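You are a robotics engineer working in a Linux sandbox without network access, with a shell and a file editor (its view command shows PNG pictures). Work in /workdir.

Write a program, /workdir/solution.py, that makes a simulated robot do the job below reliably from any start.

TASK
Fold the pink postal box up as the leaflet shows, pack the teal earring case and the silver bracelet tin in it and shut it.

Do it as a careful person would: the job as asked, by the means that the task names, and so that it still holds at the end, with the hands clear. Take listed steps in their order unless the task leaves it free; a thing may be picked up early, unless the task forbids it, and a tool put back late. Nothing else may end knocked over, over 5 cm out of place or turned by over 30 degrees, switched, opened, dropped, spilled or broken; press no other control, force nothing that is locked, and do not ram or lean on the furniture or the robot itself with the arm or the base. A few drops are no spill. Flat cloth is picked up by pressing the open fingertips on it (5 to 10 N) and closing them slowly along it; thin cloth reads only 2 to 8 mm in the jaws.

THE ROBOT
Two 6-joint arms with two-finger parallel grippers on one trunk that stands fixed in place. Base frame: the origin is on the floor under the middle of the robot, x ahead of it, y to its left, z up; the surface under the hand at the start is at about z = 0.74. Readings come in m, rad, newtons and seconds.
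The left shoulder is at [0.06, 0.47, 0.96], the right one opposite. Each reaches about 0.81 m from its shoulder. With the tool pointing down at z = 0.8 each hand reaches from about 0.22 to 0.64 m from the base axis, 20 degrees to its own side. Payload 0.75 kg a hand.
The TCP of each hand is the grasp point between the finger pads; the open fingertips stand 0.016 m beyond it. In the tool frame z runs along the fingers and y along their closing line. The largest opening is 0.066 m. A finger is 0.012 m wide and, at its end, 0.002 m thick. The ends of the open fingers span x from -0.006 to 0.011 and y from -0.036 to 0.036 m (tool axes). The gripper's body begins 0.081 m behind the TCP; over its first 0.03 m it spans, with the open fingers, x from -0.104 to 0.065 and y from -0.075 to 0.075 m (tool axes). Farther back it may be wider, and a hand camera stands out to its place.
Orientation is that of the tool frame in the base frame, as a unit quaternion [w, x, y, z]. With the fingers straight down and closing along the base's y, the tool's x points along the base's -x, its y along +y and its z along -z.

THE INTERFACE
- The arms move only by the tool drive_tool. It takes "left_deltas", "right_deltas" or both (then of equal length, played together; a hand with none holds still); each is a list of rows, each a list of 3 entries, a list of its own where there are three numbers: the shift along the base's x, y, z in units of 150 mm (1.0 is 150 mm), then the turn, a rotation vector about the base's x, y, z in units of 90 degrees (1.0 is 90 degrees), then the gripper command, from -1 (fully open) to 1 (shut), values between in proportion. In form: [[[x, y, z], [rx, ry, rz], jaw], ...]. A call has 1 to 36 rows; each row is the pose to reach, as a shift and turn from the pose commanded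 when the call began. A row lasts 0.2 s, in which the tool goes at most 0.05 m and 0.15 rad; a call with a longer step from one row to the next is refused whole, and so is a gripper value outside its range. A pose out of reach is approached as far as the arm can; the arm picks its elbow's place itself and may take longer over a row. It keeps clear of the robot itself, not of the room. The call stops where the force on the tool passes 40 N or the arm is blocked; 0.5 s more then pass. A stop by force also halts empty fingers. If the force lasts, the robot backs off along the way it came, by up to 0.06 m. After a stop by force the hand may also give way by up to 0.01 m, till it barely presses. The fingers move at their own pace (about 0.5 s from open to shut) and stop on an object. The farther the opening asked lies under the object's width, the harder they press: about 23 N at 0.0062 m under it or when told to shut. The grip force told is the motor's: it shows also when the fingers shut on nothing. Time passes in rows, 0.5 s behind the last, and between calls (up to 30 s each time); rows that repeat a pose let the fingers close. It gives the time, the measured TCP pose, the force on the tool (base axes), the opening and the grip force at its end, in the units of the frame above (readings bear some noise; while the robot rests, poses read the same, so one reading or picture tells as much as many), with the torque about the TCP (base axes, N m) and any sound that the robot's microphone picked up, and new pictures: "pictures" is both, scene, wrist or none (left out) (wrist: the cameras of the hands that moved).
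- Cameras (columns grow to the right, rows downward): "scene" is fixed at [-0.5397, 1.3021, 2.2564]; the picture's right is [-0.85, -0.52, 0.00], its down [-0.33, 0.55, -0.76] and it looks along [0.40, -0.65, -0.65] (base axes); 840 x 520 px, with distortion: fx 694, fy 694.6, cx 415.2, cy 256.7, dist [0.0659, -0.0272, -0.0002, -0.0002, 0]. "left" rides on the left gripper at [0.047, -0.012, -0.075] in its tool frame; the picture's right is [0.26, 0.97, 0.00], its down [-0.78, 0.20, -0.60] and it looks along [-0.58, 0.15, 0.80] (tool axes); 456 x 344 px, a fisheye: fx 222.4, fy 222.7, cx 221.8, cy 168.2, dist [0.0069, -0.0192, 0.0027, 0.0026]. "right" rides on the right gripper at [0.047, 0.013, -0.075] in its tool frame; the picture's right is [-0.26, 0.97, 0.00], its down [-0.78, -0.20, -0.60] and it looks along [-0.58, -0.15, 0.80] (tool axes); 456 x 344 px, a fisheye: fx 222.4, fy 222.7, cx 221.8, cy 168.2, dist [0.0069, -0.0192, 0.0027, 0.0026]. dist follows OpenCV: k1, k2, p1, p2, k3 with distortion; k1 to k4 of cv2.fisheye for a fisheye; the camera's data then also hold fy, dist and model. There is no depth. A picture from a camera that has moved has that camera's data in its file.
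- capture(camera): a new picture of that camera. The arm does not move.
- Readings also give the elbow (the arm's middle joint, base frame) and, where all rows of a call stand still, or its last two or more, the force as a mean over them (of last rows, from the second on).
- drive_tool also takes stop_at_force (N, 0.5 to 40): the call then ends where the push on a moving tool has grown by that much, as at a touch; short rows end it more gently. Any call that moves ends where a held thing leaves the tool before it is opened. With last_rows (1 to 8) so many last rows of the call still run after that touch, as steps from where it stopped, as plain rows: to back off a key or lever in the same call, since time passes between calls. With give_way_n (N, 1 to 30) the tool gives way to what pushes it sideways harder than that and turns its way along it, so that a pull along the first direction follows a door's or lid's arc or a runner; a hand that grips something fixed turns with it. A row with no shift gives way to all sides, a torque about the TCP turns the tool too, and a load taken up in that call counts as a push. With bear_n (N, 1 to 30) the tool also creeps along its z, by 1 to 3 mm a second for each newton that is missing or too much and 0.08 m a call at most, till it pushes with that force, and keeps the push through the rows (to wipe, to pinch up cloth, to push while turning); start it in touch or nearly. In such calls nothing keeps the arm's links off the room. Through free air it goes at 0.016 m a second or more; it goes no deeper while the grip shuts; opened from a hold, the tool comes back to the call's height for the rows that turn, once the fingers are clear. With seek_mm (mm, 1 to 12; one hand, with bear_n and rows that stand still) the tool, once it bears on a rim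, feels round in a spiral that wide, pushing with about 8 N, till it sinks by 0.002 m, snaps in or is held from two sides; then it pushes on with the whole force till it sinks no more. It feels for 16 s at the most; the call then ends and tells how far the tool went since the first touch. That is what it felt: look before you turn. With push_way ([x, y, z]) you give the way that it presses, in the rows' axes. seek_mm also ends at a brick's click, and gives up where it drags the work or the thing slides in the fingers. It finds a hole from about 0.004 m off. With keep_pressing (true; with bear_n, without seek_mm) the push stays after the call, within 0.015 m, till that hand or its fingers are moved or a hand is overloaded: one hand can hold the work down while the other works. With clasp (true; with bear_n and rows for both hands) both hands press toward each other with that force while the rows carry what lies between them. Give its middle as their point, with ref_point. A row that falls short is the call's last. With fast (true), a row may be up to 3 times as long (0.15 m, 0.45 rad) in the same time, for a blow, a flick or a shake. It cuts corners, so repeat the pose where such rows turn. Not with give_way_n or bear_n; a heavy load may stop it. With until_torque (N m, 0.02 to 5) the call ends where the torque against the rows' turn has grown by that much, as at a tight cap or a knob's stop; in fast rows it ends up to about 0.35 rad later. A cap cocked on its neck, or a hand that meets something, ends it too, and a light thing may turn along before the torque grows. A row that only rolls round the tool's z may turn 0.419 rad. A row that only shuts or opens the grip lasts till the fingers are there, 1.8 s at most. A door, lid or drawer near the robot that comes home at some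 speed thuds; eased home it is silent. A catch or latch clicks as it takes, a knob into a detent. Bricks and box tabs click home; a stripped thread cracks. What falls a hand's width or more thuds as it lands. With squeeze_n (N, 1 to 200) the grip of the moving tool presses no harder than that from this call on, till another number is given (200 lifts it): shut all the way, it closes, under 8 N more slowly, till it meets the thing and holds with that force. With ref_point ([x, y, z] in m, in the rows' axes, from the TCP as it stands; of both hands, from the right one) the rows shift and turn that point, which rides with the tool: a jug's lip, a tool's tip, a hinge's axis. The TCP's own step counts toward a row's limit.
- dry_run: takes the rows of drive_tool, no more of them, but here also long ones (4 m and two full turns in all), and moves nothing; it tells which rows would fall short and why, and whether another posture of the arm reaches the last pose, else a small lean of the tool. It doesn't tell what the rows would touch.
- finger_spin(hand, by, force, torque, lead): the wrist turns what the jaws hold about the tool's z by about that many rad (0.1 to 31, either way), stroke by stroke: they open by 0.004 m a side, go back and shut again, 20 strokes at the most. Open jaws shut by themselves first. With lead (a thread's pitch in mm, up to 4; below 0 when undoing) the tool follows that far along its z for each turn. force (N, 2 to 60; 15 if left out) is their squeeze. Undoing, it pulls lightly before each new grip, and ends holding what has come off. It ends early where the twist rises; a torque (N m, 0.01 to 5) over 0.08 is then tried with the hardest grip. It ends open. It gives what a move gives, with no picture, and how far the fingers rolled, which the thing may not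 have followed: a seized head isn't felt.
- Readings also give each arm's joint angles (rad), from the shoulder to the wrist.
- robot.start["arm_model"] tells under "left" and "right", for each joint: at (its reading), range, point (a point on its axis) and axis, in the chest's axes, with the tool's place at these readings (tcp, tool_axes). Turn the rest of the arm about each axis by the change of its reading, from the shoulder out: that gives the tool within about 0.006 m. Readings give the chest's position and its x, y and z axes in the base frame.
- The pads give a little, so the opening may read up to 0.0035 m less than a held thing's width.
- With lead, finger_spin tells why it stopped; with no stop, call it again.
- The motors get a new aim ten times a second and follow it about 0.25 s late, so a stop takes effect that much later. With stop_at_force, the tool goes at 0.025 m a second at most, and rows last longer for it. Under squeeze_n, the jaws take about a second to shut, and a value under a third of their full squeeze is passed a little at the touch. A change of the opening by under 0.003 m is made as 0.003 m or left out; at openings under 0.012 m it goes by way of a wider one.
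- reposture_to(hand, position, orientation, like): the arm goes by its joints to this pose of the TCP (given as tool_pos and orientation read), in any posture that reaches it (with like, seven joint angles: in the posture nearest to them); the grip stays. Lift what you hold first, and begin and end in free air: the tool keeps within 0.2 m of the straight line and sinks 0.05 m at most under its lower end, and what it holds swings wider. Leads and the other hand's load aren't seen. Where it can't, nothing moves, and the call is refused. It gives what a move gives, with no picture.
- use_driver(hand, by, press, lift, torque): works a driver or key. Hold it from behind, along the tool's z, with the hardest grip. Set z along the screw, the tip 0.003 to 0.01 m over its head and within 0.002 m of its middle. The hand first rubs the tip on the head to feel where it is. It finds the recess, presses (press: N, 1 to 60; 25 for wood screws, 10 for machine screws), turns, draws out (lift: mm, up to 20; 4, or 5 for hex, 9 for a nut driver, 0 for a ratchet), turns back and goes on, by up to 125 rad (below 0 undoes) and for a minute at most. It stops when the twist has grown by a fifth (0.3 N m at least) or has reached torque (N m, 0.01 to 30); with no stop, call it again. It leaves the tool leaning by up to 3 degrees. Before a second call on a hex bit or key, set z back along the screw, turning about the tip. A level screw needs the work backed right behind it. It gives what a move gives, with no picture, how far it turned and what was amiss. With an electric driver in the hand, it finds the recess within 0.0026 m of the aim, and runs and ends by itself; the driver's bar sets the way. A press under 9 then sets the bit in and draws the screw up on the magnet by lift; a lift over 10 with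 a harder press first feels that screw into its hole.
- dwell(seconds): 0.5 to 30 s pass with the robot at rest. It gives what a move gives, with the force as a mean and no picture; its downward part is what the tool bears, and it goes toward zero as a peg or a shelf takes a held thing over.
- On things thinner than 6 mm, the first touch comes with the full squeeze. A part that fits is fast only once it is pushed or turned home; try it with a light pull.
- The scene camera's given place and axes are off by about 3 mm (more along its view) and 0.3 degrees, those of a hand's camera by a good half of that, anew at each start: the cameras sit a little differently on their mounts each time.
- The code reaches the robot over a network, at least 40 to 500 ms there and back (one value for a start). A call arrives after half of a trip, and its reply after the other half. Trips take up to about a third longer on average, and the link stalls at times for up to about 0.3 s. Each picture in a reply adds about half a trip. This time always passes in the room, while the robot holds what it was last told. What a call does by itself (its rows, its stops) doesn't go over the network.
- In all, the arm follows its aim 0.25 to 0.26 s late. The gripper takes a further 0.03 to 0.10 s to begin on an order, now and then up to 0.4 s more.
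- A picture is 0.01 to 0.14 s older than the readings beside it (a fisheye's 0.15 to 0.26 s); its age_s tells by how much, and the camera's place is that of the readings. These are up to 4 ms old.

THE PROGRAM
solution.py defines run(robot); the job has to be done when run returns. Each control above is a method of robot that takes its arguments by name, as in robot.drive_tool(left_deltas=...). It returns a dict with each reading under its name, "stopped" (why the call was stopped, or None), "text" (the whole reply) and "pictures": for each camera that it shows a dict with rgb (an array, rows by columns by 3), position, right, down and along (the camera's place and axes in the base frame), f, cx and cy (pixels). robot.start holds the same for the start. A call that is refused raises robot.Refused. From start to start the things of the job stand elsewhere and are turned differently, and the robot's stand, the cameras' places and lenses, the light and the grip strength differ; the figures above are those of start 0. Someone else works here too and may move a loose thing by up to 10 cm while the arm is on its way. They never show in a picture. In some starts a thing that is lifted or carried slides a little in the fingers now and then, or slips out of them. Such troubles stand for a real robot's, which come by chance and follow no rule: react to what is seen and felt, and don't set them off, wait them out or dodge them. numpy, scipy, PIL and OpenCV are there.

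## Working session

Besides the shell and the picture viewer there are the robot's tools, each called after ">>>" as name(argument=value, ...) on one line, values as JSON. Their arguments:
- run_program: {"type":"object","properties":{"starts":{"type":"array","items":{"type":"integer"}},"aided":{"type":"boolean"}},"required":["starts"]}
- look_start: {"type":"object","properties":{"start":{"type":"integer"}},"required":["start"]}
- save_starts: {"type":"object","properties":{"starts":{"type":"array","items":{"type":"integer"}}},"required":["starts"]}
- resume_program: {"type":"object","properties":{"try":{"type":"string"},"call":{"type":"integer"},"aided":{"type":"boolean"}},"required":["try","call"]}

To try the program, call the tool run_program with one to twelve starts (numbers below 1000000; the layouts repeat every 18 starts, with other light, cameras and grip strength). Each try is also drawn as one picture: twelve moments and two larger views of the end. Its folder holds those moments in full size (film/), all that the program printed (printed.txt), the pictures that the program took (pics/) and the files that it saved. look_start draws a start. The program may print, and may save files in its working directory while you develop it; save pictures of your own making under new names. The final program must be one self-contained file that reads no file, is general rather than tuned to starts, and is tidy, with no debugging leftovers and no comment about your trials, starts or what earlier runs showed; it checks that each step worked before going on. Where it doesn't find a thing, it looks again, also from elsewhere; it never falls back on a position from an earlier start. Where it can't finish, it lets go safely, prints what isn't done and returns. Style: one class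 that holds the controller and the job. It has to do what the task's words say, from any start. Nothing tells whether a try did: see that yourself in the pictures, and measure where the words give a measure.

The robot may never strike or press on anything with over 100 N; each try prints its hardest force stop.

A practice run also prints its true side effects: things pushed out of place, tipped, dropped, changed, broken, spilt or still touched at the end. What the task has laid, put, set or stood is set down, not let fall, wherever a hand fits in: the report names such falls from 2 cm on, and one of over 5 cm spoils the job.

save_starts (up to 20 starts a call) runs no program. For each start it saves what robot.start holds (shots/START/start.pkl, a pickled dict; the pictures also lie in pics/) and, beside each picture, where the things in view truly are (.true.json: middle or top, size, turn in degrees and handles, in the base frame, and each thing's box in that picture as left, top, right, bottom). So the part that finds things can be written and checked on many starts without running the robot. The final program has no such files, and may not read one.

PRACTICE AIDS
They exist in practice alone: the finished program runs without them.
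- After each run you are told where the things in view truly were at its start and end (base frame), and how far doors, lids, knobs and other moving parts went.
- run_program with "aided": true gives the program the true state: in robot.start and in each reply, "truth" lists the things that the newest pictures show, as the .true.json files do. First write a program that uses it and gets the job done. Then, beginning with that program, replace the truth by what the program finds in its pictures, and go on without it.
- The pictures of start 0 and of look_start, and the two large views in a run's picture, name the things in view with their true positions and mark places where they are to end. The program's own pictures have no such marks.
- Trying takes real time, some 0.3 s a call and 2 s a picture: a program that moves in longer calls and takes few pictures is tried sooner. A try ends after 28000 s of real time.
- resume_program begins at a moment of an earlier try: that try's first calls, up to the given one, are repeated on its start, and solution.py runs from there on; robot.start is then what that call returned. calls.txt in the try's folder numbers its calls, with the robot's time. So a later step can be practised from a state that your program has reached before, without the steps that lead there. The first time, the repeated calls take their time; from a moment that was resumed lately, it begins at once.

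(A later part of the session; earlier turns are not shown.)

```bash
cd /workdir; cat src/c_plan.py src/d_fold.py
```

```text
    # ---------------------------------------------------------------- planning

    def balls(self, h, T, width):
        """Middles and radii of the balls that stand for hand and forearm at an array of poses."""
        hand, q = hand_balls(T, width), self.ik(h, T)
        yaw, a = SIDE[h] * q[..., 0], q[..., 1] + BEND
        elbow = self.shoulder[h] + UPPER * np.stack([np.cos(yaw) * np.sin(a), np.sin(yaw) * np.sin(a), np.cos(a)], -1)
        wrist = hand[..., -1:, :]
        forearm = wrist + np.array([[.18], [.36], [.55]]) * (elbow[..., None, :] - wrist)
        return np.concatenate([hand, forearm], -2), np.r_[BALLS[:, 3], .04, .04, .04]

    def room_clearance(self, P, r):
        """Least distance of the balls from the robot's platform and the things that stand about."""
        d = box_distance(P, np.array([-1, -.62, .785]), np.array([.18, .62, .835])) - .012
        for T, low, high in self.blocks.values():
            d = np.minimum(d, box_distance(apply(inv(T), P), low, high))
        return (d - r).min(-1)

    def off_desk(self, P):
        """How far points lie outside the part of the desk that things were seen to stand on."""
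        return np.maximum(0, (P[..., :2] @ self.desk[:, :2].T + self.desk[:, 2]).max(-1))

    def posture_cost(self, q):
        """Zero for easy postures; grows toward full stretch, a straight wrist and the joints' ends."""
        room = (np.minimum(q - self.limits[:, 0], self.limits[:, 1] - q) * [1, 2.5, 1, 1, 1, 1]).min(-1)
        return (np.maximum(0, .95 - q[..., 2]) / .3) ** 4 + (np.maximum(0, .7 - q[..., 4]) / .2) ** 4 \
            + (np.maximum(0, .35 - room) / .15) ** 4

    def task(self, paths, costs, widths, states, touching):
        """Of N paths of K poses (box frame), those that keep clear of the card in its K states.
        Balls nearer to the tip than 'touching' may meet it."""
        far, picks = BALLS[:, 2] < TIP - touching, np.arange(len(paths))
        P, card = hand_balls(paths, widths)[..., far, :], np.ones(len(paths))
        for k, state in enumerate(states):
            card = np.minimum(card, card_clearance(P[picks, k % len(widths)], BALLS[far, 3], {**self.angles, **state}))
            total = costs[picks] + (np.maximum(0, .006 - card) / .005) ** 2
            picks, card, total = (a[total < total.min() + 6] for a in (picks, card, total))
        return Task(paths[picks], total, widths, picks)

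    def holds(self, spots, states=({},)):
        """Ways to press the shut fingers on flat card at spots (x, y in mm, cost)."""
        grid = np.array(list(product(range(len(spots)), (10, 22, 34, 44, 54), range(0, 360, 20), range(0, 360, 45))))
        spot = np.array(spots, float)[grid[:, 0]]
        R = turn(EZ, grid[:, 2]) @ turn(-EY, grid[:, 1]) @ DOWN @ turn(EZ, grid[:, 3])
        T = by_tip(np.c_[spot[:, :2] * MM, np.full(len(spot), CARD)], R)
        return self.task(T[:, None], spot[:, 2] + (grid[:, 1] / 55) ** 2, np.zeros(1), states, .012)

    def stretch(self, h, box, task):
        q = self.ik(h, box @ task.paths)
        return task.costs + self.posture_cost(q).max(1) + 100 * (np.abs(np.diff(q, axis=1)) > 2).any((1, 2))

    def ranked(self, h, box, task):
        """The task's paths that suit hand h, best first, and their costs."""
        cost = self.stretch(h, box, task)
        i = np.argsort(cost)[:900]
        room = self.room_clearance(*self.balls(h, box @ task.paths[i], task.widths)).min(1)
        cost = cost[i] + (np.maximum(0, .02 - room) / .01) ** 2
        return i[np.argsort(cost)], np.sort(cost)

    def crowding(self, h, T, widths, g, U, width):
        """Cost of hand h's N paths against hand g's M poses."""
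        (A, ra), (B, rb) = self.balls(h, T, widths), self.balls(g, U, width)
        return (np.maximum(0, .035 - apart(A.reshape(len(A), -1, 3), np.tile(ra, A.shape[1]), B, rb)) / .01) ** 2

    def choose(self, box, task, partner=None, coupling=None):
        """The best hand and path for a task, with the other hand's path for its part in it."""
        plans = []
        for h in task.hands:
            top, cost = (a[:40] for a in self.ranked(h, box, task))
            if partner is None or cost[0] > 20:
                plans.append(Plan(cost[0], h, top[0], 0))
                continue
            fair, other = (np.r_[a[:40], a[40:700:6]] for a in self.ranked(OTHER[h], box, partner))
            total = cost[:, None] + other + (0 if coupling is None else coupling[top][:, fair]) \
                + self.crowding(h, box @ task.paths[top], task.widths, OTHER[h], box @ partner.paths[fair, -1], partner.widths[-1])
            i, j = np.unravel_index(np.argmin(total), total.shape)
            plans.append(Plan(total[i, j], h, top[i], fair[j]))
        return min(plans)

    def places(self, task, partner):
        """Where the box can be slid to, as steps (x, y, yaw), and what it costs to do the task there."""
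        turns = np.radians(np.arange(-72, 73, 12)) if self.handles() else [0.]
        steps = np.array(list(product(np.arange(-.18, .19, .02), np.arange(-.3, .31, .03), turns)))
        rim = np.concatenate([apply(f, o) for f, o in zip(panel_frames(self.angles).values(), FINE_OUTLINES)])[::2]
        borne = np.array([[0, 0, 0], [0, .06, 0]] + [apply(t.paths[0, 0], EZ * TIP) for t in (task, partner) if t])
        cost = 1.5 + np.hypot(*steps[:, :2].T) / .2 + np.abs(steps[:, 2]) / 1.2
        cost += (self.off_desk(apply(slid(self.box, steps), borne)) / np.where(borne[:, 2] < .01, .012, 1)).max(1) ** 2
        steps, cost = steps[cost < 6], cost[cost < 6]
        least = min(.015, self.room_clearance(apply(self.box, rim), 0) - .002)
        for share in (1, .7, .4, .15):
            clear = self.room_clearance(apply(slid(self.box, steps * share), rim), 0) > (.015 if share == 1 else least)
            steps, cost = steps[clear], cost[clear]
        return steps, cost

    def better_place(self, limit, task, partner, coupling):
        """A step of the box after which the task costs less than the limit, the step counted."""
        steps, way = self.places(task, partner)
        boxes, best = slid(self.box, steps), None
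        few = [Task(t.paths[i], t.costs[i], t.widths, i) for t in (task, partner) if t
               for i in [np.arange(len(t.costs))[::len(t.costs) // (250 // len(t.widths)) + 1]]]
        guess = np.array([min(sum(self.stretch(g, box, t).min() for g, t in zip((h, OTHER[h]), few)) for h in task.hands) for box in boxes])
        excess = np.zeros(len(steps))
        for _ in range(min(20, len(steps))):
            i = np.argmin(guess + way + excess)
            if guess[i] + way[i] + excess[i] > limit + .5:
                break
            cost = self.choose(boxes[i], task, partner, coupling).cost
            if cost + way[i] < limit and self.choose(self.box, self.carrying(steps[i])).cost < 6:
                limit, best = cost + way[i], steps[i]
            excess = np.maximum(excess, min(cost - guess[i], 6) * np.exp(-(((steps - steps[i]) / [.05, .07, .3]) ** 2).sum(1)))
            excess[i] = np.inf
        return best

    def arrange(self, task, partner=None, coupling=None):
        """Plan a task; first slide the box to where the hands get at it well."""
        plan = self.choose(self.box, task, partner, coupling)
        for _ in range(4):
            step = self.better_place(min(plan.cost, 14), task, partner, coupling) if plan.cost > 3 else None
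            if step is None:
                break
            self.slide(step)
            plan = self.choose(self.box, task, partner, coupling)
        self.note('plan', plan)
        if plan.cost > 12:
            raise Stuck('no way for the hands to get at the box')
        return plan

    def route(self, h, goal, width=None):
        """Steps through free air to a posture, round the box and the other arm."""
        here, widest, g = self.aim[h], max(self.width[h], width or 0), OTHER[h]
        B, rb = self.balls(g, self.true_pose(g, self.aim[g])[None], self.width[g])

        def drawn(q, up, back):
            A = self.fk(h, q)
            return self.ik(h, pose(A[:3, 3] + EZ * up + back * unit((self.shoulder[h] - A[:3, 3]) * [1, 1, 0]), A[:3, :3]))

        best = (np.inf,)
        for extra, via in enumerate([[]] + [[drawn(here, *d), drawn(goal, *d)] for d in ((.05, .03), (.1, .12), (.16, .05))]
                                    + [[drawn(here, .1, .03), PARK, drawn(goal, .1, .03)]]):
            steps = self.swing(h, via + [goal], width)
            qs = np.array([step[0] for step in steps])
            P, r = self.balls(h, np.array([self.true_pose(h, q) for q in qs]), widest)
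            d = np.array([self.room_clearance(P, r), card_clearance(apply(inv(self.box), P), r, self.angles) - .03 * bool(self.load),
                          apart(P, r, B, rb)[:, 0] - .01])
            lack = np.minimum(np.minimum(d[:, 0], d[:, -1]), .025) - d.min(1)
            cost = .2 * extra + (max(0, lack.max()) / .008) ** 2 + 10 * (qs[:, 4].min() < .35)
            if cost < best[0]:
                best = cost, steps
            if best[0] < .2 * extra + .2:
                break
        self.note('route', best[0])
        return best[1]

    def travel(self, h, T, width=None, **options):
        self.let_go(h)
        g = OTHER[h]
        if not self.push[g].any() and self.crowding(h, T[None, None], self.width[h], g, self.tool(g)[None], self.width[g])[0, 0] > .3:
            self.park(g)
        return self.play({h: self.route(h, self.solve(h, T), width)}, **options)

    def park(self, h):
        self.let_go(h)
        if np.abs(self.aim[h] - PARK).max() > .1:
            self.play({h: self.route(h, PARK)})

    def let_go(self, h):
        if self.held[h]:
            self.held[h] = False
            T = self.true_pose(h, self.aim[h])
            self.follow(h, [(raised(T, up), 0., np.zeros(3)) for up in (.002, .012, .08)], rest=0)

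    def hold(self, h, U, force):
        """Press the box on the table with the shut fingers, at a pose in the box frame."""
        self.travel(h, raised(self.box @ U, .08), 0., pictures='wrist')
        self.look(h)
        T = self.box @ U
        self.move(h, raised(T, .008))
        self.settle(h, 2 * MM)
        self.follow(h, [(T, 0., np.zeros(3))] * 2 + [(T, 0., -force * EZ)], .03, 3)
        self.held[h] = True
    # ---------------------------------------------------------------- folding

    def run_stroke(self, h, ways, speed=.06, rest=2):
        """Follow ways of (pose, opening, push) that are given in the box frame."""
        return self.follow(h, [(self.box @ T, width, self.box[:3, :3] @ push) for T, width, push in ways], speed, rest)

    def run_strokes(self, ways):
        """Both hands go to a way each, in step."""
        self.play({h: [(self.solve(h, self.box @ T), width, self.box[:3, :3] @ push)] * 2 for h, (T, width, push) in ways.items()})

    def stroke_task(self, stroke, ways, states, touching):
        return self.task(np.stack([way[0] for way in ways], 1), stroke.costs, np.array([way[1] for way in ways]), states, touching)

    def begin(self, stroke, marks, states, touching, spots, force=22, askew=0.):
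        """Plan a stroke, hold the box down with one hand, and bring the other over the first mark."""
        task, holds = self.stroke_task(stroke, [mark() for mark in marks], states, touching), self.holds(spots, states)
        along = apply(inv(stroke.frame) @ holds.paths[:, 0], EZ * TIP)[:, 0, 1] / MM
        plan = self.arrange(task, holds, askew * (np.float32(along - stroke.grid[task.picks, :1]) / 35) ** 2)
        h, stroke.pick = plan.hand, task.picks[plan.path]
        self.note('stroke', stroke.grid[stroke.pick], holds.paths[plan.other, 0])
        self.hold(OTHER[h], holds.paths[plan.other, 0], force)
        T, width, _ = marks[0]()
        self.travel(h, self.box @ raised(T, .07), width, pictures='wrist')
        self.look(h)
        return h

    def peak(self, name, angle, goal, first):
        """How far to bend a crease over: a second time by as much more as it sprang back too far."""
        return self.peaks[name] + np.clip((goal - angle) / .65, 0, 18) if name in self.peaks else first

    def handles(self):
        """The walls that the box can be taken by."""
        return ['front'] if self.angles['inner'] > 80 else [name for name in ('side+', 'side-') if self.angles[name] > 70]

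    def carrying(self, step):
        """Ways to slide the box by a step: by a wall that stands or, while it is flat, under a fingertip."""
        strokes = {wall: Stroke(CREASES[wall], (-30, 0, 30), (0, 10, -10)) for wall in self.handles()}
        ways = [stroke.at(-3.4 if wall == 'front' else 35 / np.tan(np.radians(self.angles[wall])), 42, finger=0, depth=16)[0]
                for wall, stroke in strokes.items()]
        grips = self.task(np.concatenate(ways)[:, None], np.concatenate([stroke.costs for stroke in strokes.values()]),
                          np.array([.04]), [{}], .06) if ways else self.holds([(0, 30, 0)])
        moves = inv(slid(self.box)) @ slid(self.box, np.outer(np.linspace(0, 1, 5), step))
        return grips._replace(paths=moves @ grips.paths, widths=np.resize(grips.widths, 5))

    def slide(self, step):
        task = self.carrying(step)
        plan = self.choose(self.box, task)
        h, path = plan.hand, task.paths[plan.path]
        self.note('slide', plan, step)
        self.park(OTHER[h])
        if self.handles():
            self.travel(h, self.box @ raised(path[0], .06), .04, pictures='wrist')
            self.look(h)
            self.move(h, self.box @ path[0])
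            self.settle(h, 2 * MM)
            self.move(h, self.box @ path[0], .1, 0., rest=4)
            path = raised(self.box @ path, .002)
            self.follow(h, [(T, 0., np.zeros(3)) for T in path], .07)
            self.box = slid(self.box, step)
            self.follow(h, [(T, .04, np.zeros(3)) for T in (path[-1], path[-1], raised(path[-1], .07))], .1)
        else:
            self.hold(h, path[0], 10)
            self.follow(h, [(T, 0., -10 * EZ) for T in self.box @ path], .05)
            self.box = slid(self.box, step)
        self.inspect(.012)

    def tip(self, h, stroke):
        """Where the working fingertip is, in mm out from the stroke's crease and up."""
        T = inv(self.box @ stroke.frame) @ self.tool(h)
        return (T[:3, 3] - by_tip(np.zeros(3), T[:3, :3], stroke.y)[:3, 3])[::2] / MM

    def lift_edge(self, h, stroke, edge, peak):
        """Slide a fingertip off the edge of flat card, push on that edge and take it up by friction."""
        stroke.offset = np.zeros(2)
        self.run_stroke(h, [stroke.at(edge - 8, 12)])
        self.settle(h)
        self.run_stroke(h, [stroke.at(edge - 8, 1.5), stroke.at(edge - 8, 0, push=(0, -10))], .03, 3)
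        top = self.tip(h, stroke)[1]
        for out in np.arange(edge, edge + 16, 2.):
            self.run_stroke(h, [stroke.at(out, top - 1.5, push=(2, -10))], .02, 1)
            level = self.tip(h, stroke)[1]
            if level < top - 1.6:
                break
        stroke.offset[1] = level + 1.5
        down = 4
        for _ in range(3):
            self.run_stroke(h, [stroke.at(edge, -1.5, push=(-7, -down))], .01, 3)
            out, up = self.tip(h, stroke)
            if up < level + .7 and out < edge + 3:
                break
            down += 3 if up > level + .7 else -3
        stroke.offset[0] = np.clip(out + 1 - edge, -4, 4)
        self.run_stroke(h, [stroke.at(edge, -1.5, push=(-7, 0))]
                        + [stroke.arc(a, edge, 7 + a / 25, lower=1.5) for a in np.linspace(4, peak, 9)], .04, 0)
        self.show('lift', h, stroke.y)
        self.run_stroke(h, [stroke.arc(peak, edge + 20), stroke.arc(20, edge + 24)])

    def fold_flap(self, names, stations, spots, goal, first, press):
        """Fold a flap over so far that it springs back to the goal; it may bend at two creases that lie close."""
        frame = CREASES[names[0]].copy()
        frame[:3, 3] = np.mean([CREASES[name][:3, 3] for name in names], 0)
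        length = (OUTLINES[names[-1]][:, 0].max() + np.linalg.norm((CREASES[names[-1]] - frame)[:3, 3])) / MM

        def bent():
            return sum(self.angles[name] for name in names)

        stroke, peak = Stroke(frame, stations, (10, 17, 3)), self.peak(names[0], bent(), goal, first)
        angles = np.maximum([0, 45, 90, (90 + peak) / 2, peak], bent() - 22)
        h = self.begin(stroke, [lambda a=a: stroke.arc(a, length - 12 * (a > angles[0])) for a in angles],
                       [{names[0]: max(a, bent())} for a in angles], .08, spots, askew=len(stations) > 1)
        for _ in range(4):
            if bent() < 12:
                self.loose[names[0]], self.angles[names[0]] = (0, 35), 22.
                self.lift_edge(h, stroke, length, 50 + 10 * (len(names) - 1))
                self.look(h)
        if bent() < 12:
            raise Stuck('the flap does not come up')
        low = max(bent() - 22, 3)
        self.loose.update({name: (0, 110) for name in names})
        self.loose.update({name: (-45, 0) for name in LINKS if PANELS[name][0] == names[0] and 'ear' in name})
        self.run_stroke(h, [stroke.arc(low, length + 12)])
        self.run_stroke(h, [stroke.arc(low, length - 4), stroke.arc(low + 9, length - 13), stroke.arc(low + 27, length - 16)], .04, 0)
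        over = [stroke.arc(a, length - 12) for a in np.linspace(max(50, low + 30), peak, 8)]
        for _ in range(2 if press else 1):
            self.run_stroke(h, over + [stroke.arc(peak, length - 12, along=press)], .08, 8)
            self.show('over', h, stroke.y)
            self.run_stroke(h, over[::-1], .12, 0)
        self.peaks[names[0]], self.angles[names[0]] = peak, goal
        self.run_stroke(h, [stroke.arc(50, length + 20), stroke.arc(70, length + 60)], .1, 0)

    def fold_ear(self, name, goal, first):
        """Grip an ear from above and turn it about its crease till it lies on its side wall."""
        stroke = Stroke(panel_frames(self.angles)[name], (0,), (0,), (-24, -16, -8, 0, 8, 16))
        up = np.sign(stroke.frame[2, 1])

        def grip(angle, width=0., height=0.):
            _, _, lean, flip = stroke.grid[stroke.pick].T
            R = turn(EZ, up * lean) @ turn(EX, 90 * up) @ turn(EZ, 90 + 90 * flip)
            T = pose(np.array([34, up * (8 + height), 0]) * MM - R @ np.array([4.5 * MM, 0, TIP]), R)
            return stroke.frame @ pose(R=turn(-EY, angle)) @ T, width * MM, np.zeros(3)

        start = self.angles[name]
        peak = self.peak(name, start, goal, first)
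        marks = np.linspace(start, peak, 6)
        h = self.begin(stroke, [lambda a=a: grip(a, 36 * (a == start)) for a in marks], [{name: a} for a in marks], .06,
                       [(x, y, 0) for x in (-50, -25, 0, 25, 50) for y in (-30, 0, 30)], 16)
        self.loose[name] = (start, 110)
        self.run_stroke(h, [grip(start, 36, 30), grip(start, 36)], .1)
        self.settle(h, 2 * MM)
        self.run_stroke(h, [grip(start)], .1, 4)
        self.show('grip', h)
        over = [grip(a) for a in np.linspace(start, peak, 12)]
        self.run_stroke(h, over[:7], .1, 0)
        for _ in range(2):
            self.run_stroke(h, over[7:], .1, 10)
            self.show('over', h)
            self.run_stroke(h, over[:6:-1], .1, 0)
        self.peaks[name], self.angles[name] = peak, goal
        self.run_stroke(h, [grip(goal + 4), grip(goal + 4, 20), grip(goal + 4, 20, 60)], .1, 0)

    def raise_front(self):
        """Grip the standing inner wall and pull the front wall up by it."""
        stroke = Stroke(CREASES['front'], (-15, 0, 15), (0, 8, -8))

        def grip(front, width=0., up=0.):
            return stroke.at(58 * np.cos(np.radians(front)) + 2, 58 * np.sin(np.radians(front)) + 55 + up,
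                             width=width, finger=0, depth=16)

        h = self.begin(stroke, [lambda: grip(0, OPEN / MM), lambda: grip(45), lambda: grip(88)],
                       [{'front': a, 'top': 90 - a, 'inner': 0} for a in (0, 45, 88)], .06, FLOOR_BACK)
        self.loose.update(front=(0, 70), top=(30, 100))
        self.run_stroke(h, [grip(0, OPEN / MM)], .1)
        self.run_stroke(h, [grip(0)], .1, 4)
        self.show('grip', h)
        self.run_stroke(h, [grip(a, 0, -a / 30) for a in np.linspace(0, 97, 9)], .06, 4)
        self.show('up', h)
        self.run_stroke(h, [grip(75), grip(60), grip(50)], .08, 0)
        self.run_stroke(h, [grip(50, 20), grip(50, 20, 40)], .1, 0)
        self.angles.update(front=48., top=62.)

    def lock_front(self):
        """Push the front wall upright, roll the inner wall over the ears and pinch its tabs into their slots."""
        stroke = Stroke(CREASES['front'], (-15, 0, 15), (0,))

        roll = [(115, 30, 45, 56), (52, 29, 45, 58), (42, 31, 45, 52), (33, 36, 45, 46), (18, 45, 42, 48), (2, 47, 35, 54),
                (3, 46, 19, 56), (4, 38, 8, 56), (4, 28, 2, 52), (3, 17, 0, 42), (2, 10, 0, 32), (2, 10, 0, 26)]
        marks = [lambda p=p: stroke.at(*p) for p in roll[:1] + roll[1::2]]
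        states = [{}] + [{'front': f, 'top': t, 'inner': i} for f, t, i in ((55, 70, 6), (60, 80, 6), (90, 70, 6), (90, 90, 15), (90, 90, 60), (90, 90, 75))]
        h = self.begin(stroke, marks, states, .085, FLOOR_BACK)
        self.loose.update(front=(45, 90), inner=(10, 90), top=(60, 100))
        for p in roll:
            self.run_stroke(h, [stroke.at(*p)], .05, 1)
            self.show('roll', h, stroke.y)
        for _ in range(2):
            self.run_stroke(h, [stroke.at(4, 5, 0, 28)], .05)
            self.settle(h)
            self.run_stroke(h, [stroke.at(-3.4, 5, 0, 0)], .05, 5)
            self.show('pinch', h)
        self.run_stroke(h, [stroke.at(14, 20, 0, 35), stroke.at(14, 110, 0, 35)], .08, 0)
        self.angles.update({name: 90. for name in ('front', 'top', 'inner', 'front ear+', 'front ear-')})

    def raise_back(self):
        """Grip the lid's flap and pull the back wall upright by it."""
        stroke = Stroke(CREASES['back'], (-20, 0, 20), (0,), (-25, -12, 0, 12, 25))
        flap = self.angles['flap']

        def grip(back, width=0., up=0.):
            a, bent = np.radians(back), flap + 15 - back / 2
            return stroke.at(171.3 * np.cos(a), 171.3 * np.sin(a), 90 - back - bent, width, finger=0, depth=-16 - up)

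        marks = (0, 30, 55, 78)
        h = self.begin(stroke, [lambda a=a: grip(a, 50 * (a == 0)) for a in marks], [{'back': a} for a in marks], .08,
                       [(x, y, 0) for x in (-30, 0, 30) for y in (-10, 10)], 16)
        self.loose.update(back=(0, 50), lid=(0, 20), flap=(30, 70))
        self.run_stroke(h, [grip(0, 50, 45), grip(0, 50)], .1)
        self.settle(h, 2 * MM)
        self.run_stroke(h, [grip(0)], .1, 4)
        self.run_stroke(h, [grip(a) for a in np.linspace(0, 80, 12)], .08, 8)
        self.show('up', h)
        self.run_stroke(h, [grip(a) for a in np.linspace(70, 38, 4)], .08, 0)
        self.run_stroke(h, [grip(38, 30), grip(38, 30, 60)], .1, 0)
        self.angles['back'] = 28.
```

```bash
cd /workdir; cat src/e_look.py src/e_pack.py src/e_shut.py src/f_job.py
```

```text
    # ---------------------------------------------------------------- seeing

    def camera(self, h, q, c=None):
        c = self.calib[h] if c is None else c
        return self.true_pose(h, q, c) @ self.mount[h] @ nudge(c[14:])

    def view(self, h):
        """What hand h's camera shows now, with the robot masked out."""
        pic = (self.now.get('pictures') or {}).get(h) or self.call('capture', camera=h)['pictures'][h]
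        q, g = self.ik(h, camera_pose(pic) @ inv(self.mount[h])), OTHER[h]
        view = View(pic, self.camera(h, q), h, q)
        fingers = [apply(self.true_pose(h, q), (FINGER + EY * self.now[h + '_grip_width'] / 2) * [1, k, 1]) for k in (1, -1)]
        view.hide_robot(fingers, *self.balls(g, self.tool(g), self.now[g + '_grip_width']))
        return view

    def match_box(self, views, middle, span, yaws, cell):
        pieces = [apply(f, o) for f, o in zip(panel_frames(self.angles).values(), FINE_OUTLINES)]
        return match(views, [(lambda view: view.card, TABLE, pieces)], middle, span, yaws, cell, .03,
                     views[0].T[:3, 3] - [*middle, TABLE])

    def match_near(self, view, span, turns):
        return self.match_box([view], self.box[:2, 3], span, heading(self.box) + np.radians(np.linspace(-turns, turns, 17)), .004)[0]

    @staticmethod
    def match_leaflet(views):
        """The leaflet is known by its rows of pink drawings and its foot, whose middle is its place."""
        rows = ((.045, (-.1, .1), .07), (.135, (-.15, -.05, .05, .15), .055), (.215, (-.15, -.05, .05, .15), .055))
        layers = [(lambda view: view.card, TABLE + v * np.cos(LEAFLET_LEAN),
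                   [oblong(u, v * np.sin(LEAFLET_LEAN), size, .035) for u in us]) for v, us, size in rows]
        layers.append((lambda view: -2 * view.wood, TABLE, [oblong(0, .03, LEAFLET[0], .06)]))
        return match(views, layers, (.55, 0), (.4, .65), np.radians(np.arange(-180, 0, 3)), .007, .025)

    @staticmethod
    def match_pad(views):
        layers = [(quality, TABLE + PAD[2], [oblong(0, 0, *PAD[:2])])
                  for quality in (lambda view: np.where(view.dark, 1, -view.wood), lambda view: view.teal)]
        return match(views, layers, (.55, 0), (.33, .65), np.radians(np.arange(0, 180, 4)), .005, .025)

    def survey(self):
        """Find the blank, the leaflet and the pad, and learn the arms' errors from views of the blank."""
        for h in HANDS:
            T = self.reading(h)
            self.sync(h, self.ik(h, raised(T, max(0, 1.08 - T[2, 3]))))
        views = []
        for gazes in (((.3, .22, 20, 28), (.28, .19, 0, 0), (.3, .42, -25, 20), (.3, .42, 0, 0)),
                      ((.36, .45, 40, 10), (.4, .3, -50, 0), (.22, .25, -10, -8), (.3, .42, -10, 35))):
            for x, y, yaw, tilt in gazes:
                aims = {h: pose((x, -SIDE[h] * y, 1.1), turn(EZ, -SIDE[h] * yaw) @ turn(-EY, tilt) @ DOWN) for h in HANDS}
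                self.play({h: self.swing(h, [self.ik(h, T)], OPEN) for h, T in aims.items()}, pictures='wrist')
                views += [self.view(h) for h in HANDS]
            self.box, contrast = self.match_box(views, (.45, 0), (.3, .55), np.radians(np.arange(0, 360, 5)), .008)
            if contrast > .5 and self.match_pad(views)[1] > .25 and self.match_leaflet(views)[1] > .25:
                break
        if contrast < .3:
            raise Stuck('the blank is not to be seen')
        self.calibrate([sighting for view in views for sighting in self.sight(view, .006)])
        self.mark_out(views, .035)
        for view in views[-2:]:
            self.lens[view.hand], view.cover = view, view.hidden
        self.study()
        self.mark_out(views, .008)

    def mark_out(self, views, margin):
        """Note what the hands and the box must keep off, and what is known to be desk."""
        for view in views:
            view.T = self.camera(view.hand, view.q)
        (self.pad, _), (leaflet, contrast) = self.match_pad(views), self.match_leaflet(views)
        self.note('marks', self.pad, _, leaflet, contrast)
        self.blocks['pad'] = self.pad, -np.r_[PAD[:2], 0] / 2 - margin / 2, np.r_[PAD[:2], .054] / 2 + margin / 2
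        corners = [apply(self.box, oblong(0, 0, .19, .14)), apply(self.box, [.17 * EY]), apply(self.pad, oblong(0, 0, *PAD[:2]))]
        if contrast > .2:
            half = LEAFLET[0] / 2
            self.blocks['leaflet'] = leaflet @ pose(R=rot(-EX * LEAFLET_LEAN)), \
                np.array([-half, 0, 0]) - margin, np.array([half, .17, LEAFLET[1]]) + margin
            corners.append(apply(leaflet, oblong(0, .05, 2 * half, .1)))
        self.desk = ConvexHull(np.concatenate(corners)[:, :2]).equations

    def viewpoints(self, target, distances):
        """Hand poses (box frame) whose camera has the target in the clear part of its picture."""
        tilt, azimuth, roll, distance = np.array(list(product((5, 20, 35, 50), range(0, 360, 30), range(0, 360, 30), distances))).T
        R = turn(EZ, azimuth) @ turn(EY, tilt) @ DOWN @ turn(EZ, roll)
        T = pose(target - R @ unit([-.35, 0, 1]) * distance[:, None], R)
        return self.task(np.stack([T, raised(T, -.03)], 1), np.zeros(len(T)), np.full(2, OPEN), [{}, {}], 0)

    def study(self):
        """Calibrate on close views of the flat blank from postures that differ much; it must lie still meanwhile."""
        for _ in range(3):
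            sightings, spots = [], self.viewpoints(np.array([0, .03, 0]), (.13, .16, .2))
            for h in HANDS:
                self.park(OTHER[h])
                i, cost = self.ranked(h, self.box, spots)
                poses = self.box @ spots.paths[i[cost < cost[0] + 1], 0]
                q, chosen = self.ik(h, poses) * [2, 2, 2, 1, 1, .5], [0]
                for _ in range(6):
                    chosen.append(np.linalg.norm(q[:, None] - q[chosen], axis=2).min(1).argmax())
                for k in sorted(chosen, key=lambda k: q[k, 5]):
                    self.travel(h, poses[k], OPEN, pictures='wrist')
                    sightings += self.sight(self.view(h), .004)
            if sightings:
                view, seen, _ = max(sightings[:4], key=lambda sighting: np.linalg.det(sighting[2]))
                self.travel(view.hand, self.true_pose(view.hand, view.q), OPEN, pictures='wrist')
                again = self.sight(self.view(view.hand), .004)
                shift = [gap(v.T @ inv(s), view.T @ inv(seen))[:2] for v, s, _ in again]
                self.note('still', shift, [s[0].hand[0] for s in sightings])
                if again and np.linalg.norm(shift) < .005:
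                    return self.calibrate(sightings)
            for h in HANDS:
                self.park(h)
            self.box = self.match_box([self.view(h) for h in HANDS], self.box[:2, 3], .15,
                                      heading(self.box) + np.radians(np.arange(-45, 46, 3)), .006)[0]
        raise Stuck('the blank cannot be measured')

    def sight(self, view, off):
        """Where the flat blank shows a view's camera to have stood (box frame), and the weight of that."""
        doubt = np.r_[[1e-5] * (len(NAMES) + 2), [off] * 3, [6 * off] * 3]
        fit = max((fit_box([view], box, self.angles, doubt) for box in (self.box, self.match_near(view, .05, 9))),
                  key=lambda fit: fit.score)
        self.note('sight', view, fit)
        if fit.share < .6 or fit.count < 40:
            return []
        seen = inv(fit.box) @ fit.cameras[0]
        floor = np.array([.0007] * 3 + [.002] * 3) * max(1, seen[2, 3] / .25) ** 2
        spread = np.linalg.inv(fit.info[-6:, -6:] - .99 * np.diag(doubt[-6:] ** -2)) + np.diag(floor ** 2)
        return [(view, seen, np.linalg.inv(np.linalg.cholesky(spread)))]

    def calibrate(self, sightings):
        """Fit the errors of both arms, and the blank's place, to the sightings of this and of earlier places."""
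        self.sightings.append((self.box, sightings))
        scale = np.r_[CALIB_DOUBT, CALIB_DOUBT, [.05, .05, .2] * len(self.sightings)]

        def unpack(x):
            steps = (x * scale)[40:].reshape(-1, 3)
            return dict(zip(HANDS, (x * scale)[:40].reshape(2, 20))), [slid(box, s) for (box, _), s in zip(self.sightings, steps)]

        def errors(x):
            calib, boxes = unpack(x)
            return np.concatenate([x] + [weight @ gap(self.camera(view.hand, view.q, calib[view.hand]), box @ seen)
                                         for box, (_, group) in zip(boxes, self.sightings) for view, seen, weight in group])

        fit = least_squares(errors, np.zeros(len(scale)), loss='soft_l1', f_scale=2, max_nfev=12)
        self.calib, boxes = unpack(fit.x)
        self.box = boxes[-1]
        self.note('calib', fit.fun[len(scale):])

    def doubt(self, slack, views=0):
        """How far the box's place, its angles and the cameras may be off."""
        angles = [12 if name in self.loose else 2 if self.angles[name] else .01 for name in NAMES[1:]]
        return np.r_[slack, slack, 6 * slack, np.radians(angles), ([.0015] * 3 + [.007] * 3) * views]

    def estimate(self, views, box, slack):
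        """The box's pose and angles that fit the views best; loose creases are tried over their whole range."""
        doubt = self.doubt(slack, len(views))
        best = fit_box(views, box, self.angles, doubt)
        for name, (low, high) in self.loose.items():
            for guess in np.linspace(low, high, int((high - low) / 20) + 2):
                if abs(guess - best.angles[name]) > 12:
                    best = max(best, fit_box(views, best.box, {**best.angles, name: guess}, doubt), key=lambda fit: fit.score)
        rolled = best.angles['top'] + best.angles['inner']       # two creases too close to be told apart
        best.angles.update(top=min(rolled, 90), inner=max(rolled - 90, 0))
        return best

    def look(self, h, slack=.004):
        """Take the box's pose as hand h sees it; that cancels what is left of the arm's error."""
        view = self.view(h)
        fit = self.estimate([view], self.box, slack)
        self.note('look', [view], fit)
        if fit.share < .45 and fit.count > 10 * fit.share:
            raise Stuck('the box is not where it was')
        self.box = view.T @ inv(fit.cameras[0]) @ fit.box
        self.angles.update({name: fit.angles[name] for name in self.loose})

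    def overlook(self, distances, hands):
        """Views of the hands from where the box's place and its loose creases show best."""
        frames, known = box_frames(self.box, self.angles), np.diag(self.doubt(.002) ** -2.)
        middles = {name: apply(f, o.mean(0)) for name, f, o in zip(NAMES, frames, FINE_OUTLINES)}
        spots = self.viewpoints(apply(inv(self.box), np.mean([middles[name] for name in ['floor', *self.loose]], 0)), distances)
        for h in hands:
            self.let_go(h)
        order = sorted(hands, key=lambda h: self.tool(h)[2, 3])
        for h in order:
            i, cost = (a[:500:8] for a in self.ranked(h, self.box, spots))
            poses, infos = self.box @ spots.paths[i, 0], []
            if h == order[-1]:
                cost = cost + 4 * self.crowding(h, poses[:, None], OPEN, OTHER[h], self.tool(OTHER[h])[None], OPEN)[:, 0]
            for T in poses:
                _, _, ends, J, _ = self.lens[h].slopes(frames, T @ self.mount[h])
                infos.append(known + (J.T * np.where(ends, .1, .03)) @ J)
            k = np.argmax(np.linalg.slogdet(infos)[1] - 3 * cost - .4 * np.abs(self.ik(h, poses) - self.aim[h]).max(1))
            self.travel(h, poses[k], OPEN)
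            known = infos[k]
        return [self.view(h) for h in hands]

    def inspect(self, slack=.008, hands=HANDS):
        """Measure the box's place and angles afresh; look again from farther off where it does not show as thought."""
        for distances in ((.16, .21), (.26, .31), (.2, .36)):
            views = self.overlook(distances, hands)
            fit = self.estimate(views, self.box, slack)
            if fit.share < .7:
                fit = max([fit] + [self.estimate(views, self.match_near(view, .13, 40), .01) for view in views],
                          key=lambda fit: fit.score)
            self.note('inspect', views, fit)
            if fit.share > .4:
                self.box, self.angles = fit.box, {name: a if abs(a) > 2.5 else 0. for name, a in fit.angles.items()}
            if fit.share > .6:
                self.loose = {}
                return
        raise Stuck('the box cannot be made out')

    # ---------------------------------------------------------------- packing

    def ground(self, P):
        """Height of what lies under points: the box's floor, the pad or the desk."""
        on = [(np.abs(apply(inv(T), P))[..., :2] < half).all(-1)
              for T, half in ((self.box, (.085, .06)), (self.pad, np.divide(PAD[:2], 2)))]
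        return TABLE + np.select(on, (CARD, PAD[2]), 0)

    def locate(self, name, view, span):
        """Take an item's pose from a view, if it shows there."""
        (yaws, looks), T = ITEMS[name], self.items.get(name, self.pad)
        for reach, cell in ((span, .002), (.014, .0008)):
            top = self.ground(T[:3, 3]) + ITEM_HEIGHT
            T, contrast = match([view], [(quality, top, pieces) for quality, pieces in looks], T[:2, 3], reach,
                                np.radians(yaws), cell, .004)
        self.note('locate', name, view, T, contrast)
        if contrast > .35:
            self.items[name] = raised(T, self.ground(T[:3, 3]) - TABLE)
            self.blocks[name] = self.items[name], -np.r_[ITEM_WIDTH, ITEM_WIDTH, 0] / 2, np.r_[ITEM_WIDTH / 2, ITEM_WIDTH / 2, ITEM_HEIGHT]
        return contrast > .35

    def find(self, name):
        """Look for an item where it was last, then round that place from farther off."""
        last = self.items.get(name, self.pad)[:3, 3]
        for distance, offset in [(.22, 0), (.32, 0)] + [(.28, reach * way) for reach in (.09, .2) for way in CIRCLE[::6]]:
            spots = self.viewpoints(apply(inv(self.box), last + offset), (distance,))
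            slant = np.linalg.norm(apply(self.box @ spots.paths[:, 0], self.mount['left'][:3, 3])[:, 0, :2] - (last + offset)[:2], axis=1)
            plan = self.choose(self.box, spots._replace(costs=spots.costs + (3 * slant / distance) ** 2))
            if plan.cost < 12:
                self.travel(plan.hand, self.box @ spots.paths[plan.path, 0], OPEN, pictures='wrist')
                view = self.view(plan.hand)
                if {other: self.locate(other, view, .3) for other in ITEMS if other not in self.packed}[name]:
                    return
        raise Stuck(f'the {name} is not to be seen')

    def handling(self, places, grips, costs, touching):
        """Task of coming down with each of the grips on each of the places (item poses in the box frame)."""
        T = (places[:, None] @ grips).reshape(-1, 4, 4)
        return self.task(np.stack([raised(T, .07), T], 1), costs.ravel(), np.full(2, OPEN), [{}, {}], touching)

    def free_spots(self, h, name):
        """Item poses on the desk or the pad, near an item and nearer to hand h, and their costs."""
        P = self.items[name][:3, 3] + np.array(list(product(*[np.arange(-.24, .25, .02)] * 2, [0])))
        rim = P[:, None] + .04 * CIRCLE
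        P[:, 2] = self.ground(P)
        free = (self.off_desk(rim) == 0).all(1) & (self.ground(rim) == P[:, 2:]).all(1) \
            & (self.room_clearance(rim + .02 * EZ, 0) > .005) & (np.abs(apply(inv(self.box), P) - .1 * EY)[:, :2] > (.14, .22)).any(1)
        P = P[free]
        cost = (np.maximum(0, np.linalg.norm((P - self.shoulder[h])[:, :2], axis=1) - .5) / .07) ** 2
        P, cost = P[np.argsort(cost)[:12]], np.sort(cost)[:12]
        return pose(P[:, None], turn(EZ, np.arange(0, 360, 30))).reshape(-1, 4, 4), np.repeat(cost, 12)

    def pack(self, name):
        """Set an item down on the box's floor; one that can only be gripped aslant is first fetched nearer."""
        self.blocks.pop('pad', None)
        self.find(name)
        del self.blocks[name]
        lean, ramp = np.array(list(product(range(-50, 51, 10), (0, -7, 7)))).T
        grips = by_tip(EZ * (3 + np.abs(ramp[:, None]) / 2) * MM, turn(EX, ramp) @ DOWN @ turn(EY, lean))
        turns = pose(R=turn(EZ, np.arange(0, 360, 90 if len(ITEMS[name][0]) > 1 else 15)))
        slant = (lean / 40) ** 2 + (ramp / 5) ** 2
        take = self.handling(inv(self.box) @ self.items[name] @ turns, grips, np.zeros((len(turns), len(grips))), .02)
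        h = self.choose(self.box, take).hand
        effort = np.full((len(turns), len(grips)), 99.)
        order, cost = self.ranked(h, self.box, take)
        effort.flat[take.picks[order]] = cost
        taken = [T[0, 3] for T in self.packed.values()]
        places = np.array([pose((x, .003, CARD), turn(EZ, yaw)) for yaw in (0, 180)
                           for x in ([np.clip(-np.sign(taken[0]) * .072 + taken[0], -.046, .046)] if taken else (-.036, .036))])
        put = self.handling(places, grips, np.tile(effort.min(0) + slant, (len(places), 1)), .02)._replace(hands=[h])
        direct = put.costs.min() < 3
        if direct:
            plan = self.arrange(put)
        else:
            places, costs = self.free_spots(h, name)
            if not len(places):
                raise Stuck(f'no room to fetch the {name} to')
            put = self.handling(inv(self.box) @ places, grips, costs[:, None] + effort.min(0) + slant, .02)._replace(hands=[h])
            plan = self.choose(self.box, put)
        k = put.picks[plan.path] % len(grips)
        self.note('pack', h, direct, lean[k], ramp[k], effort.min(0)[k], plan.cost)
        if plan.cost > 20:
            raise Stuck(f'the {name} is out of reach')
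        self.park(OTHER[h])
        self.take(h, name, turns[effort[:, k].argmin()] @ grips[k])
        if direct:
            self.travel(h, self.box @ raised(put.paths[plan.path, 1], .1), pictures='wrist')
            self.look(h)
        self.set_down(h, self.box @ put.paths[plan.path, 1])
        if self.locate(name, self.view(h), .03):
            T = inv(self.box) @ self.items[name]
            if (np.abs(T[:2, 3] - (0, .004)) < (.05, .02)).all():
                self.packed[name] = T
                del self.blocks[name]

    def take(self, h, name, grip):
        """Look at an item from just above it, grip it and lift it."""
        before = self.items[name]
        self.travel(h, raised(before @ grip, .07), OPEN, pictures='wrist')
        seen = self.locate(name, self.view(h), .05)
        self.blocks.pop(name, None)
        off = gap(self.items[name], before)
        off[5] = (off[5] + np.pi / 4) % (np.pi / 2) - np.pi / 4
        if not seen or np.linalg.norm(off[:2]) > .02 or abs(off[5]) > .25:
            raise Stuck(f'the {name} is not where it was')
        T = shifted(before, off) @ grip
        self.move(h, raised(T, .025))
        self.settle(h)
        self.move(h, T, .04)
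        self.settle(h, 2 * MM, 1)
        self.move(h, T, .3, 0., rest=5)
        self.show('grip', h)
        if abs(self.now[h + '_grip_width'] - ITEM_WIDTH) > .008:
            raise Stuck(f'the {name} is not in the fingers')
        self.load = Load(h, name, T, grip)
        self.move(h, raised(T, .04))

    def set_down(self, h, T):
        self.travel(h, raised(T, .1 if self.ground(T[:3, 3]) == TABLE + CARD else .04))
        self.move(h, raised(T, .012))
        self.settle(h)
        if self.now[h + '_grip_width'] < ITEM_WIDTH - .012:
            raise Stuck(f'the {self.load.name} has slipped out')
        self.move(h, T, .02, push=(0, 0, -3))
        self.show('down', h)
        self.items[self.load.name], self.load = T @ inv(self.load.grip), None
        self.move(h, T, .3, self.now[h + '_grip_width'] + .008, rest=4)
        self.move(h, raised(T, .11), pictures='wrist')

    def put_back(self):
        """Set what a hand still holds down where it was taken; what has fallen is sought under the hand."""
        h, name, source, grip = self.load
        if self.now[h + '_grip_width'] > ITEM_WIDTH - .012:
            self.move(h, raised(self.tool(h), .03), width=0.)
            self.set_down(h, source)
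        else:
            self.items[name], self.load = slid(self.tool(h) @ inv(grip)), None
            self.move(h, raised(self.tool(h), .08), width=OPEN)

    # ---------------------------------------------------------------- shutting

    def touch(self, stroke, name, s, ramp, width=0., force=0., **angles):
        """Way with a fingertip on a panel's outer face, s mm from its crease, when the box has these angles."""
        F = inv(stroke.frame) @ panel_frames({**self.angles, **angles})[name]
        out, _, up = apply(F, np.array([s, 0, -1.5 if width else -3]) * MM) / MM
        return stroke.at(out, up, ramp, width, force * F[:3:2, 2], -1)

    def shut(self):
        """One hand pushes the lid over and backs the box; the other tucks the flap in and presses the lid home."""
        pusher, tucker = Stroke(CREASES['back'], (-15, 0, 15), (0,)), Stroke(CREASES['front'], (-15, 0, 15), (0, -8, 8))
        on_lid, on_flap = partial(self.touch, pusher, 'lid'), partial(self.touch, tucker, 'flap')

        def cup(lid, force=4):
            """One finger on the lid and the other behind the upright back wall."""
            span = (45 * np.cos(np.radians(lid)) + 10, 45 * np.sin(np.radians(lid)) + 1.5)
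            return on_lid(45, np.degrees(np.arctan2(*span)), np.hypot(*span), force, back=90, lid=lid)

        back, lid, flap = (self.angles[name] for name in ('back', 'lid', 'flap'))
        states = [{'back': max(b, back), 'lid': min(max(l, lid), 50)} for b, l in ((45, 0), (60, 2), (75, 4), (88, 20))]

        def over():
            return [on_lid(110, 55, 20, back=back - 12), on_lid(92, 55, 20, back=back - 8)] + [
                on_lid(*way, **state) for way, state in zip(((80, 55, 20), (55, 55, 30, 1), (46, 58, 45, 2), (45, 60, 52, 4)), states)] \
                + [cup(38), cup(50)]

        swept = [{'back': 90, 'lid': a} for a in (38, 50)]
        push = self.stroke_task(pusher, over(), [{}] * 2 + states + swept, .1)
        tuck = self.stroke_task(tucker, [tucker.at(3, 50, 50, 0)] + [on_flap(40, 35, back=90, lid=a, flap=b) for a, b in ((50, flap), (68, 106))],
                                [swept[1], swept[1], {'back': 90, 'lid': 68, 'flap': 106}, swept[0]], .03)
        plan = self.arrange(push, tuck, (np.float32(pusher.grid[push.picks, :1] - tucker.grid[tuck.picks, 0]) / 20) ** 2)
        h, g = plan.hand, OTHER[plan.hand]
        pusher.pick, tucker.pick = push.picks[plan.path], tuck.picks[plan.other]
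        self.note('shut', h, pusher.grid[pusher.pick], tucker.grid[tucker.pick])

        self.travel(g, self.box @ tucker.at(45, 110, 30, 0)[0], OPEN, pictures='wrist')
        self.look(g)
        self.run_stroke(g, [tucker.at(20, 50, 50, 0), tucker.at(3, 50, 50, 0)], .1)
        self.settle(g, 2 * MM)
        self.run_stroke(g, [tucker.at(3, 50, 50, 0, (-.5, 0))], rest=0)
        self.travel(h, self.box @ over()[0][0], .02)
        self.loose.update(back=(85, 90), lid=(40, 65), flap=(40, 60))
        for way in over():
            self.run_stroke(h, [way], .08, 1)
            self.show('push', h)
        self.angles.update(back=89., lid=50.)
        self.show('stop', g)
        self.run_stroke(g, [tucker.at(60, 60, 45, 0), tucker.at(90, 130, 30, 0)], .1, 0)
        self.inspect(.006, [g])
        for bent in (107, 111, 115):
            if self.angles['lid'] < 61:
                self.travel(g, self.box @ raised(on_flap(44, 35)[0], .04), 0.)
                self.run_stroke(g, [on_flap(44, 35, flap=self.angles['flap'] - 12)])
                self.settle(g)
                for way in [on_flap(r, 35, 0, force, flap=a) for r, force, a in ((44, 1, 62), (42, 2, 85), (38, 3, bent))]:
                    self.run_stroke(g, [way], .04, 1)
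                    self.show('bend', g)
            else:
                self.travel(g, self.box @ tucker.at(40, 90, 35, 0)[0], 0.)
                self.run_stroke(g, [tucker.at(10, 72, 35, 0), on_flap(36, 35, 0, 3, flap=bent)], .04)
            for lid in [a for a in (56, 62, 68, 73) if a > self.angles['lid']]:
                self.run_strokes({h: cup(lid), g: on_flap(min(38, 168 - 2 * lid), 35, 0, 3, lid=lid, flap=bent)})
                self.show('in', g)
            self.loose.update(back=(85, 90), lid=(62, 78), flap=(55, 105))
            self.angles.update(lid=72., flap=100.)
            self.run_stroke(g, [tucker.at(30, 85, 35, 0), tucker.at(70, 130, 30, 0)], .08, 0)
            self.inspect(.006, [g])
            if self.angles['flap'] < 82:
                self.loose.update(lid=(40, 65))
                self.run_stroke(h, [cup(50)], .04)
                self.inspect(.006, [g])
            elif self.angles['back'] + self.angles['lid'] > 157:
                break
        else:
            raise Stuck('the flap does not go in')
        self.loose.update(back=(85, 90), lid=(55, 95), flap=(60, 100))
        self.travel(g, self.box @ tucker.at(-22, 135, 30, 0)[0], 0.)
        self.run_stroke(g, [tucker.at(-22, 95, 30, 0)], rest=0)
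        self.run_stroke(g, [tucker.at(-22, 62, 30, 0, (0, -3)), tucker.at(-22, 53, 30, 0, (0, -6))], .03, 12)
        self.show('down', g)
        self.run_stroke(h, [on_lid(55, 40, 60, back=70, lid=60), on_lid(100, 40, 60, back=55, lid=55)], .08, 0)
        self.run_stroke(g, [tucker.at(-22, 70, 30, 0), tucker.at(-10, 130, 30, 0)], .05, 0)
        self.angles.update(lid=92., flap=86.)

    # ---------------------------------------------------------------- the job

    def recover(self):
        """After a stop: make the commands known again and draw both hands back from the card."""
        for h in HANDS:
            self.held[h] = False
            self.sync(h, self.ik(h, self.reading(h)))
        for h in sorted(HANDS, key=lambda h: -self.tool(h)[2, 3]):
            T = self.tool(h)
            if self.load and self.load.hand == h:
                self.put_back()
            elif T[2, 3] < TABLE + .2:
                width = max(self.now[h + '_grip_width'], .015)
                self.follow(h, [(U, width, np.zeros(3)) for U in (T, T, raised(T @ pose(-.04 * EZ), .01), raised(T @ pose(-.06 * EZ), .06))])

    def achieve(self, what, done, action, tries=5):
        """Do a step, and do it again until it is seen to have worked."""
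        for _ in range(tries):
            if done():
                return
            self.note('step', what)
            try:
                action()
            except Stuck as trouble:
                print(f'{what}: {trouble}')
                self.recover()
            self.inspect()
        if not done():
            raise Stuck(f'{what} did not work')

    def steps(self):
        """The leaflet's steps: what is to be done, the test of it, and the action."""
        def reaches(least, *names):
            return lambda: sum(self.angles[name] for name in names) >= least

        far = sorted(((1, '+'), (-1, '-')), key=lambda side: -side[0] * self.box[0, 0])
        for k, mark in far:
            spots = [(-k * x, y, 0) for x in (5, 30, 55) for y in (-40, -20, 0, 20, 40)]
            yield 'raising a side', reaches(84, 'side' + mark), \
                partial(self.fold_flap, ['side' + mark], (-40, -20, 0, 20, 40), spots, 88, 156, 6)
        for (_, mark), (ear, least, goal, first) in product(far[::-1], (('back ear', 78, 90, 162), ('front ear', 78, 85, 159))):
            yield 'turning an ear in', reaches(least, ear + mark), partial(self.fold_ear, ear + mark, goal, first)
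        yield 'creasing the inner wall', reaches(80, 'top', 'inner'), \
            partial(self.fold_flap, ['top', 'inner'], (-8, 0, 8), FLOOR_BACK, 92, 165, 6)
        yield 'raising the front wall', reaches(35, 'front'), self.raise_front
        yield 'locking the inner wall', lambda: reaches(255, 'front', 'top', 'inner')() and self.angles['front'] > 84, self.lock_front
        for k, mark in far:
            spots = [(-k * x, y, 0) for x in (-10, 20, 50) for y in (140, 160, 180, 200, 220)]
            yield 'raising a wing', reaches(88, 'wing' + mark), partial(self.fold_flap, ['wing' + mark], [20 * k], spots, 96, 160, 4)
        spots = [(x, y, 0) for x in (-30, 0, 30) for y in (135, 150, 165)]
        yield 'raising the flap', reaches(42, 'flap'), partial(self.fold_flap, ['flap'], (-30, -15, 0, 15, 30), spots, 52, 105, 0)
        yield 'raising the back wall', reaches(15, 'back'), self.raise_back
        for name in ITEMS:
            yield 'packing the ' + name, partial(self.packed.__contains__, name), partial(self.pack, name)
        yield 'shutting the lid', reaches(170, 'back', 'lid'), self.shut
```

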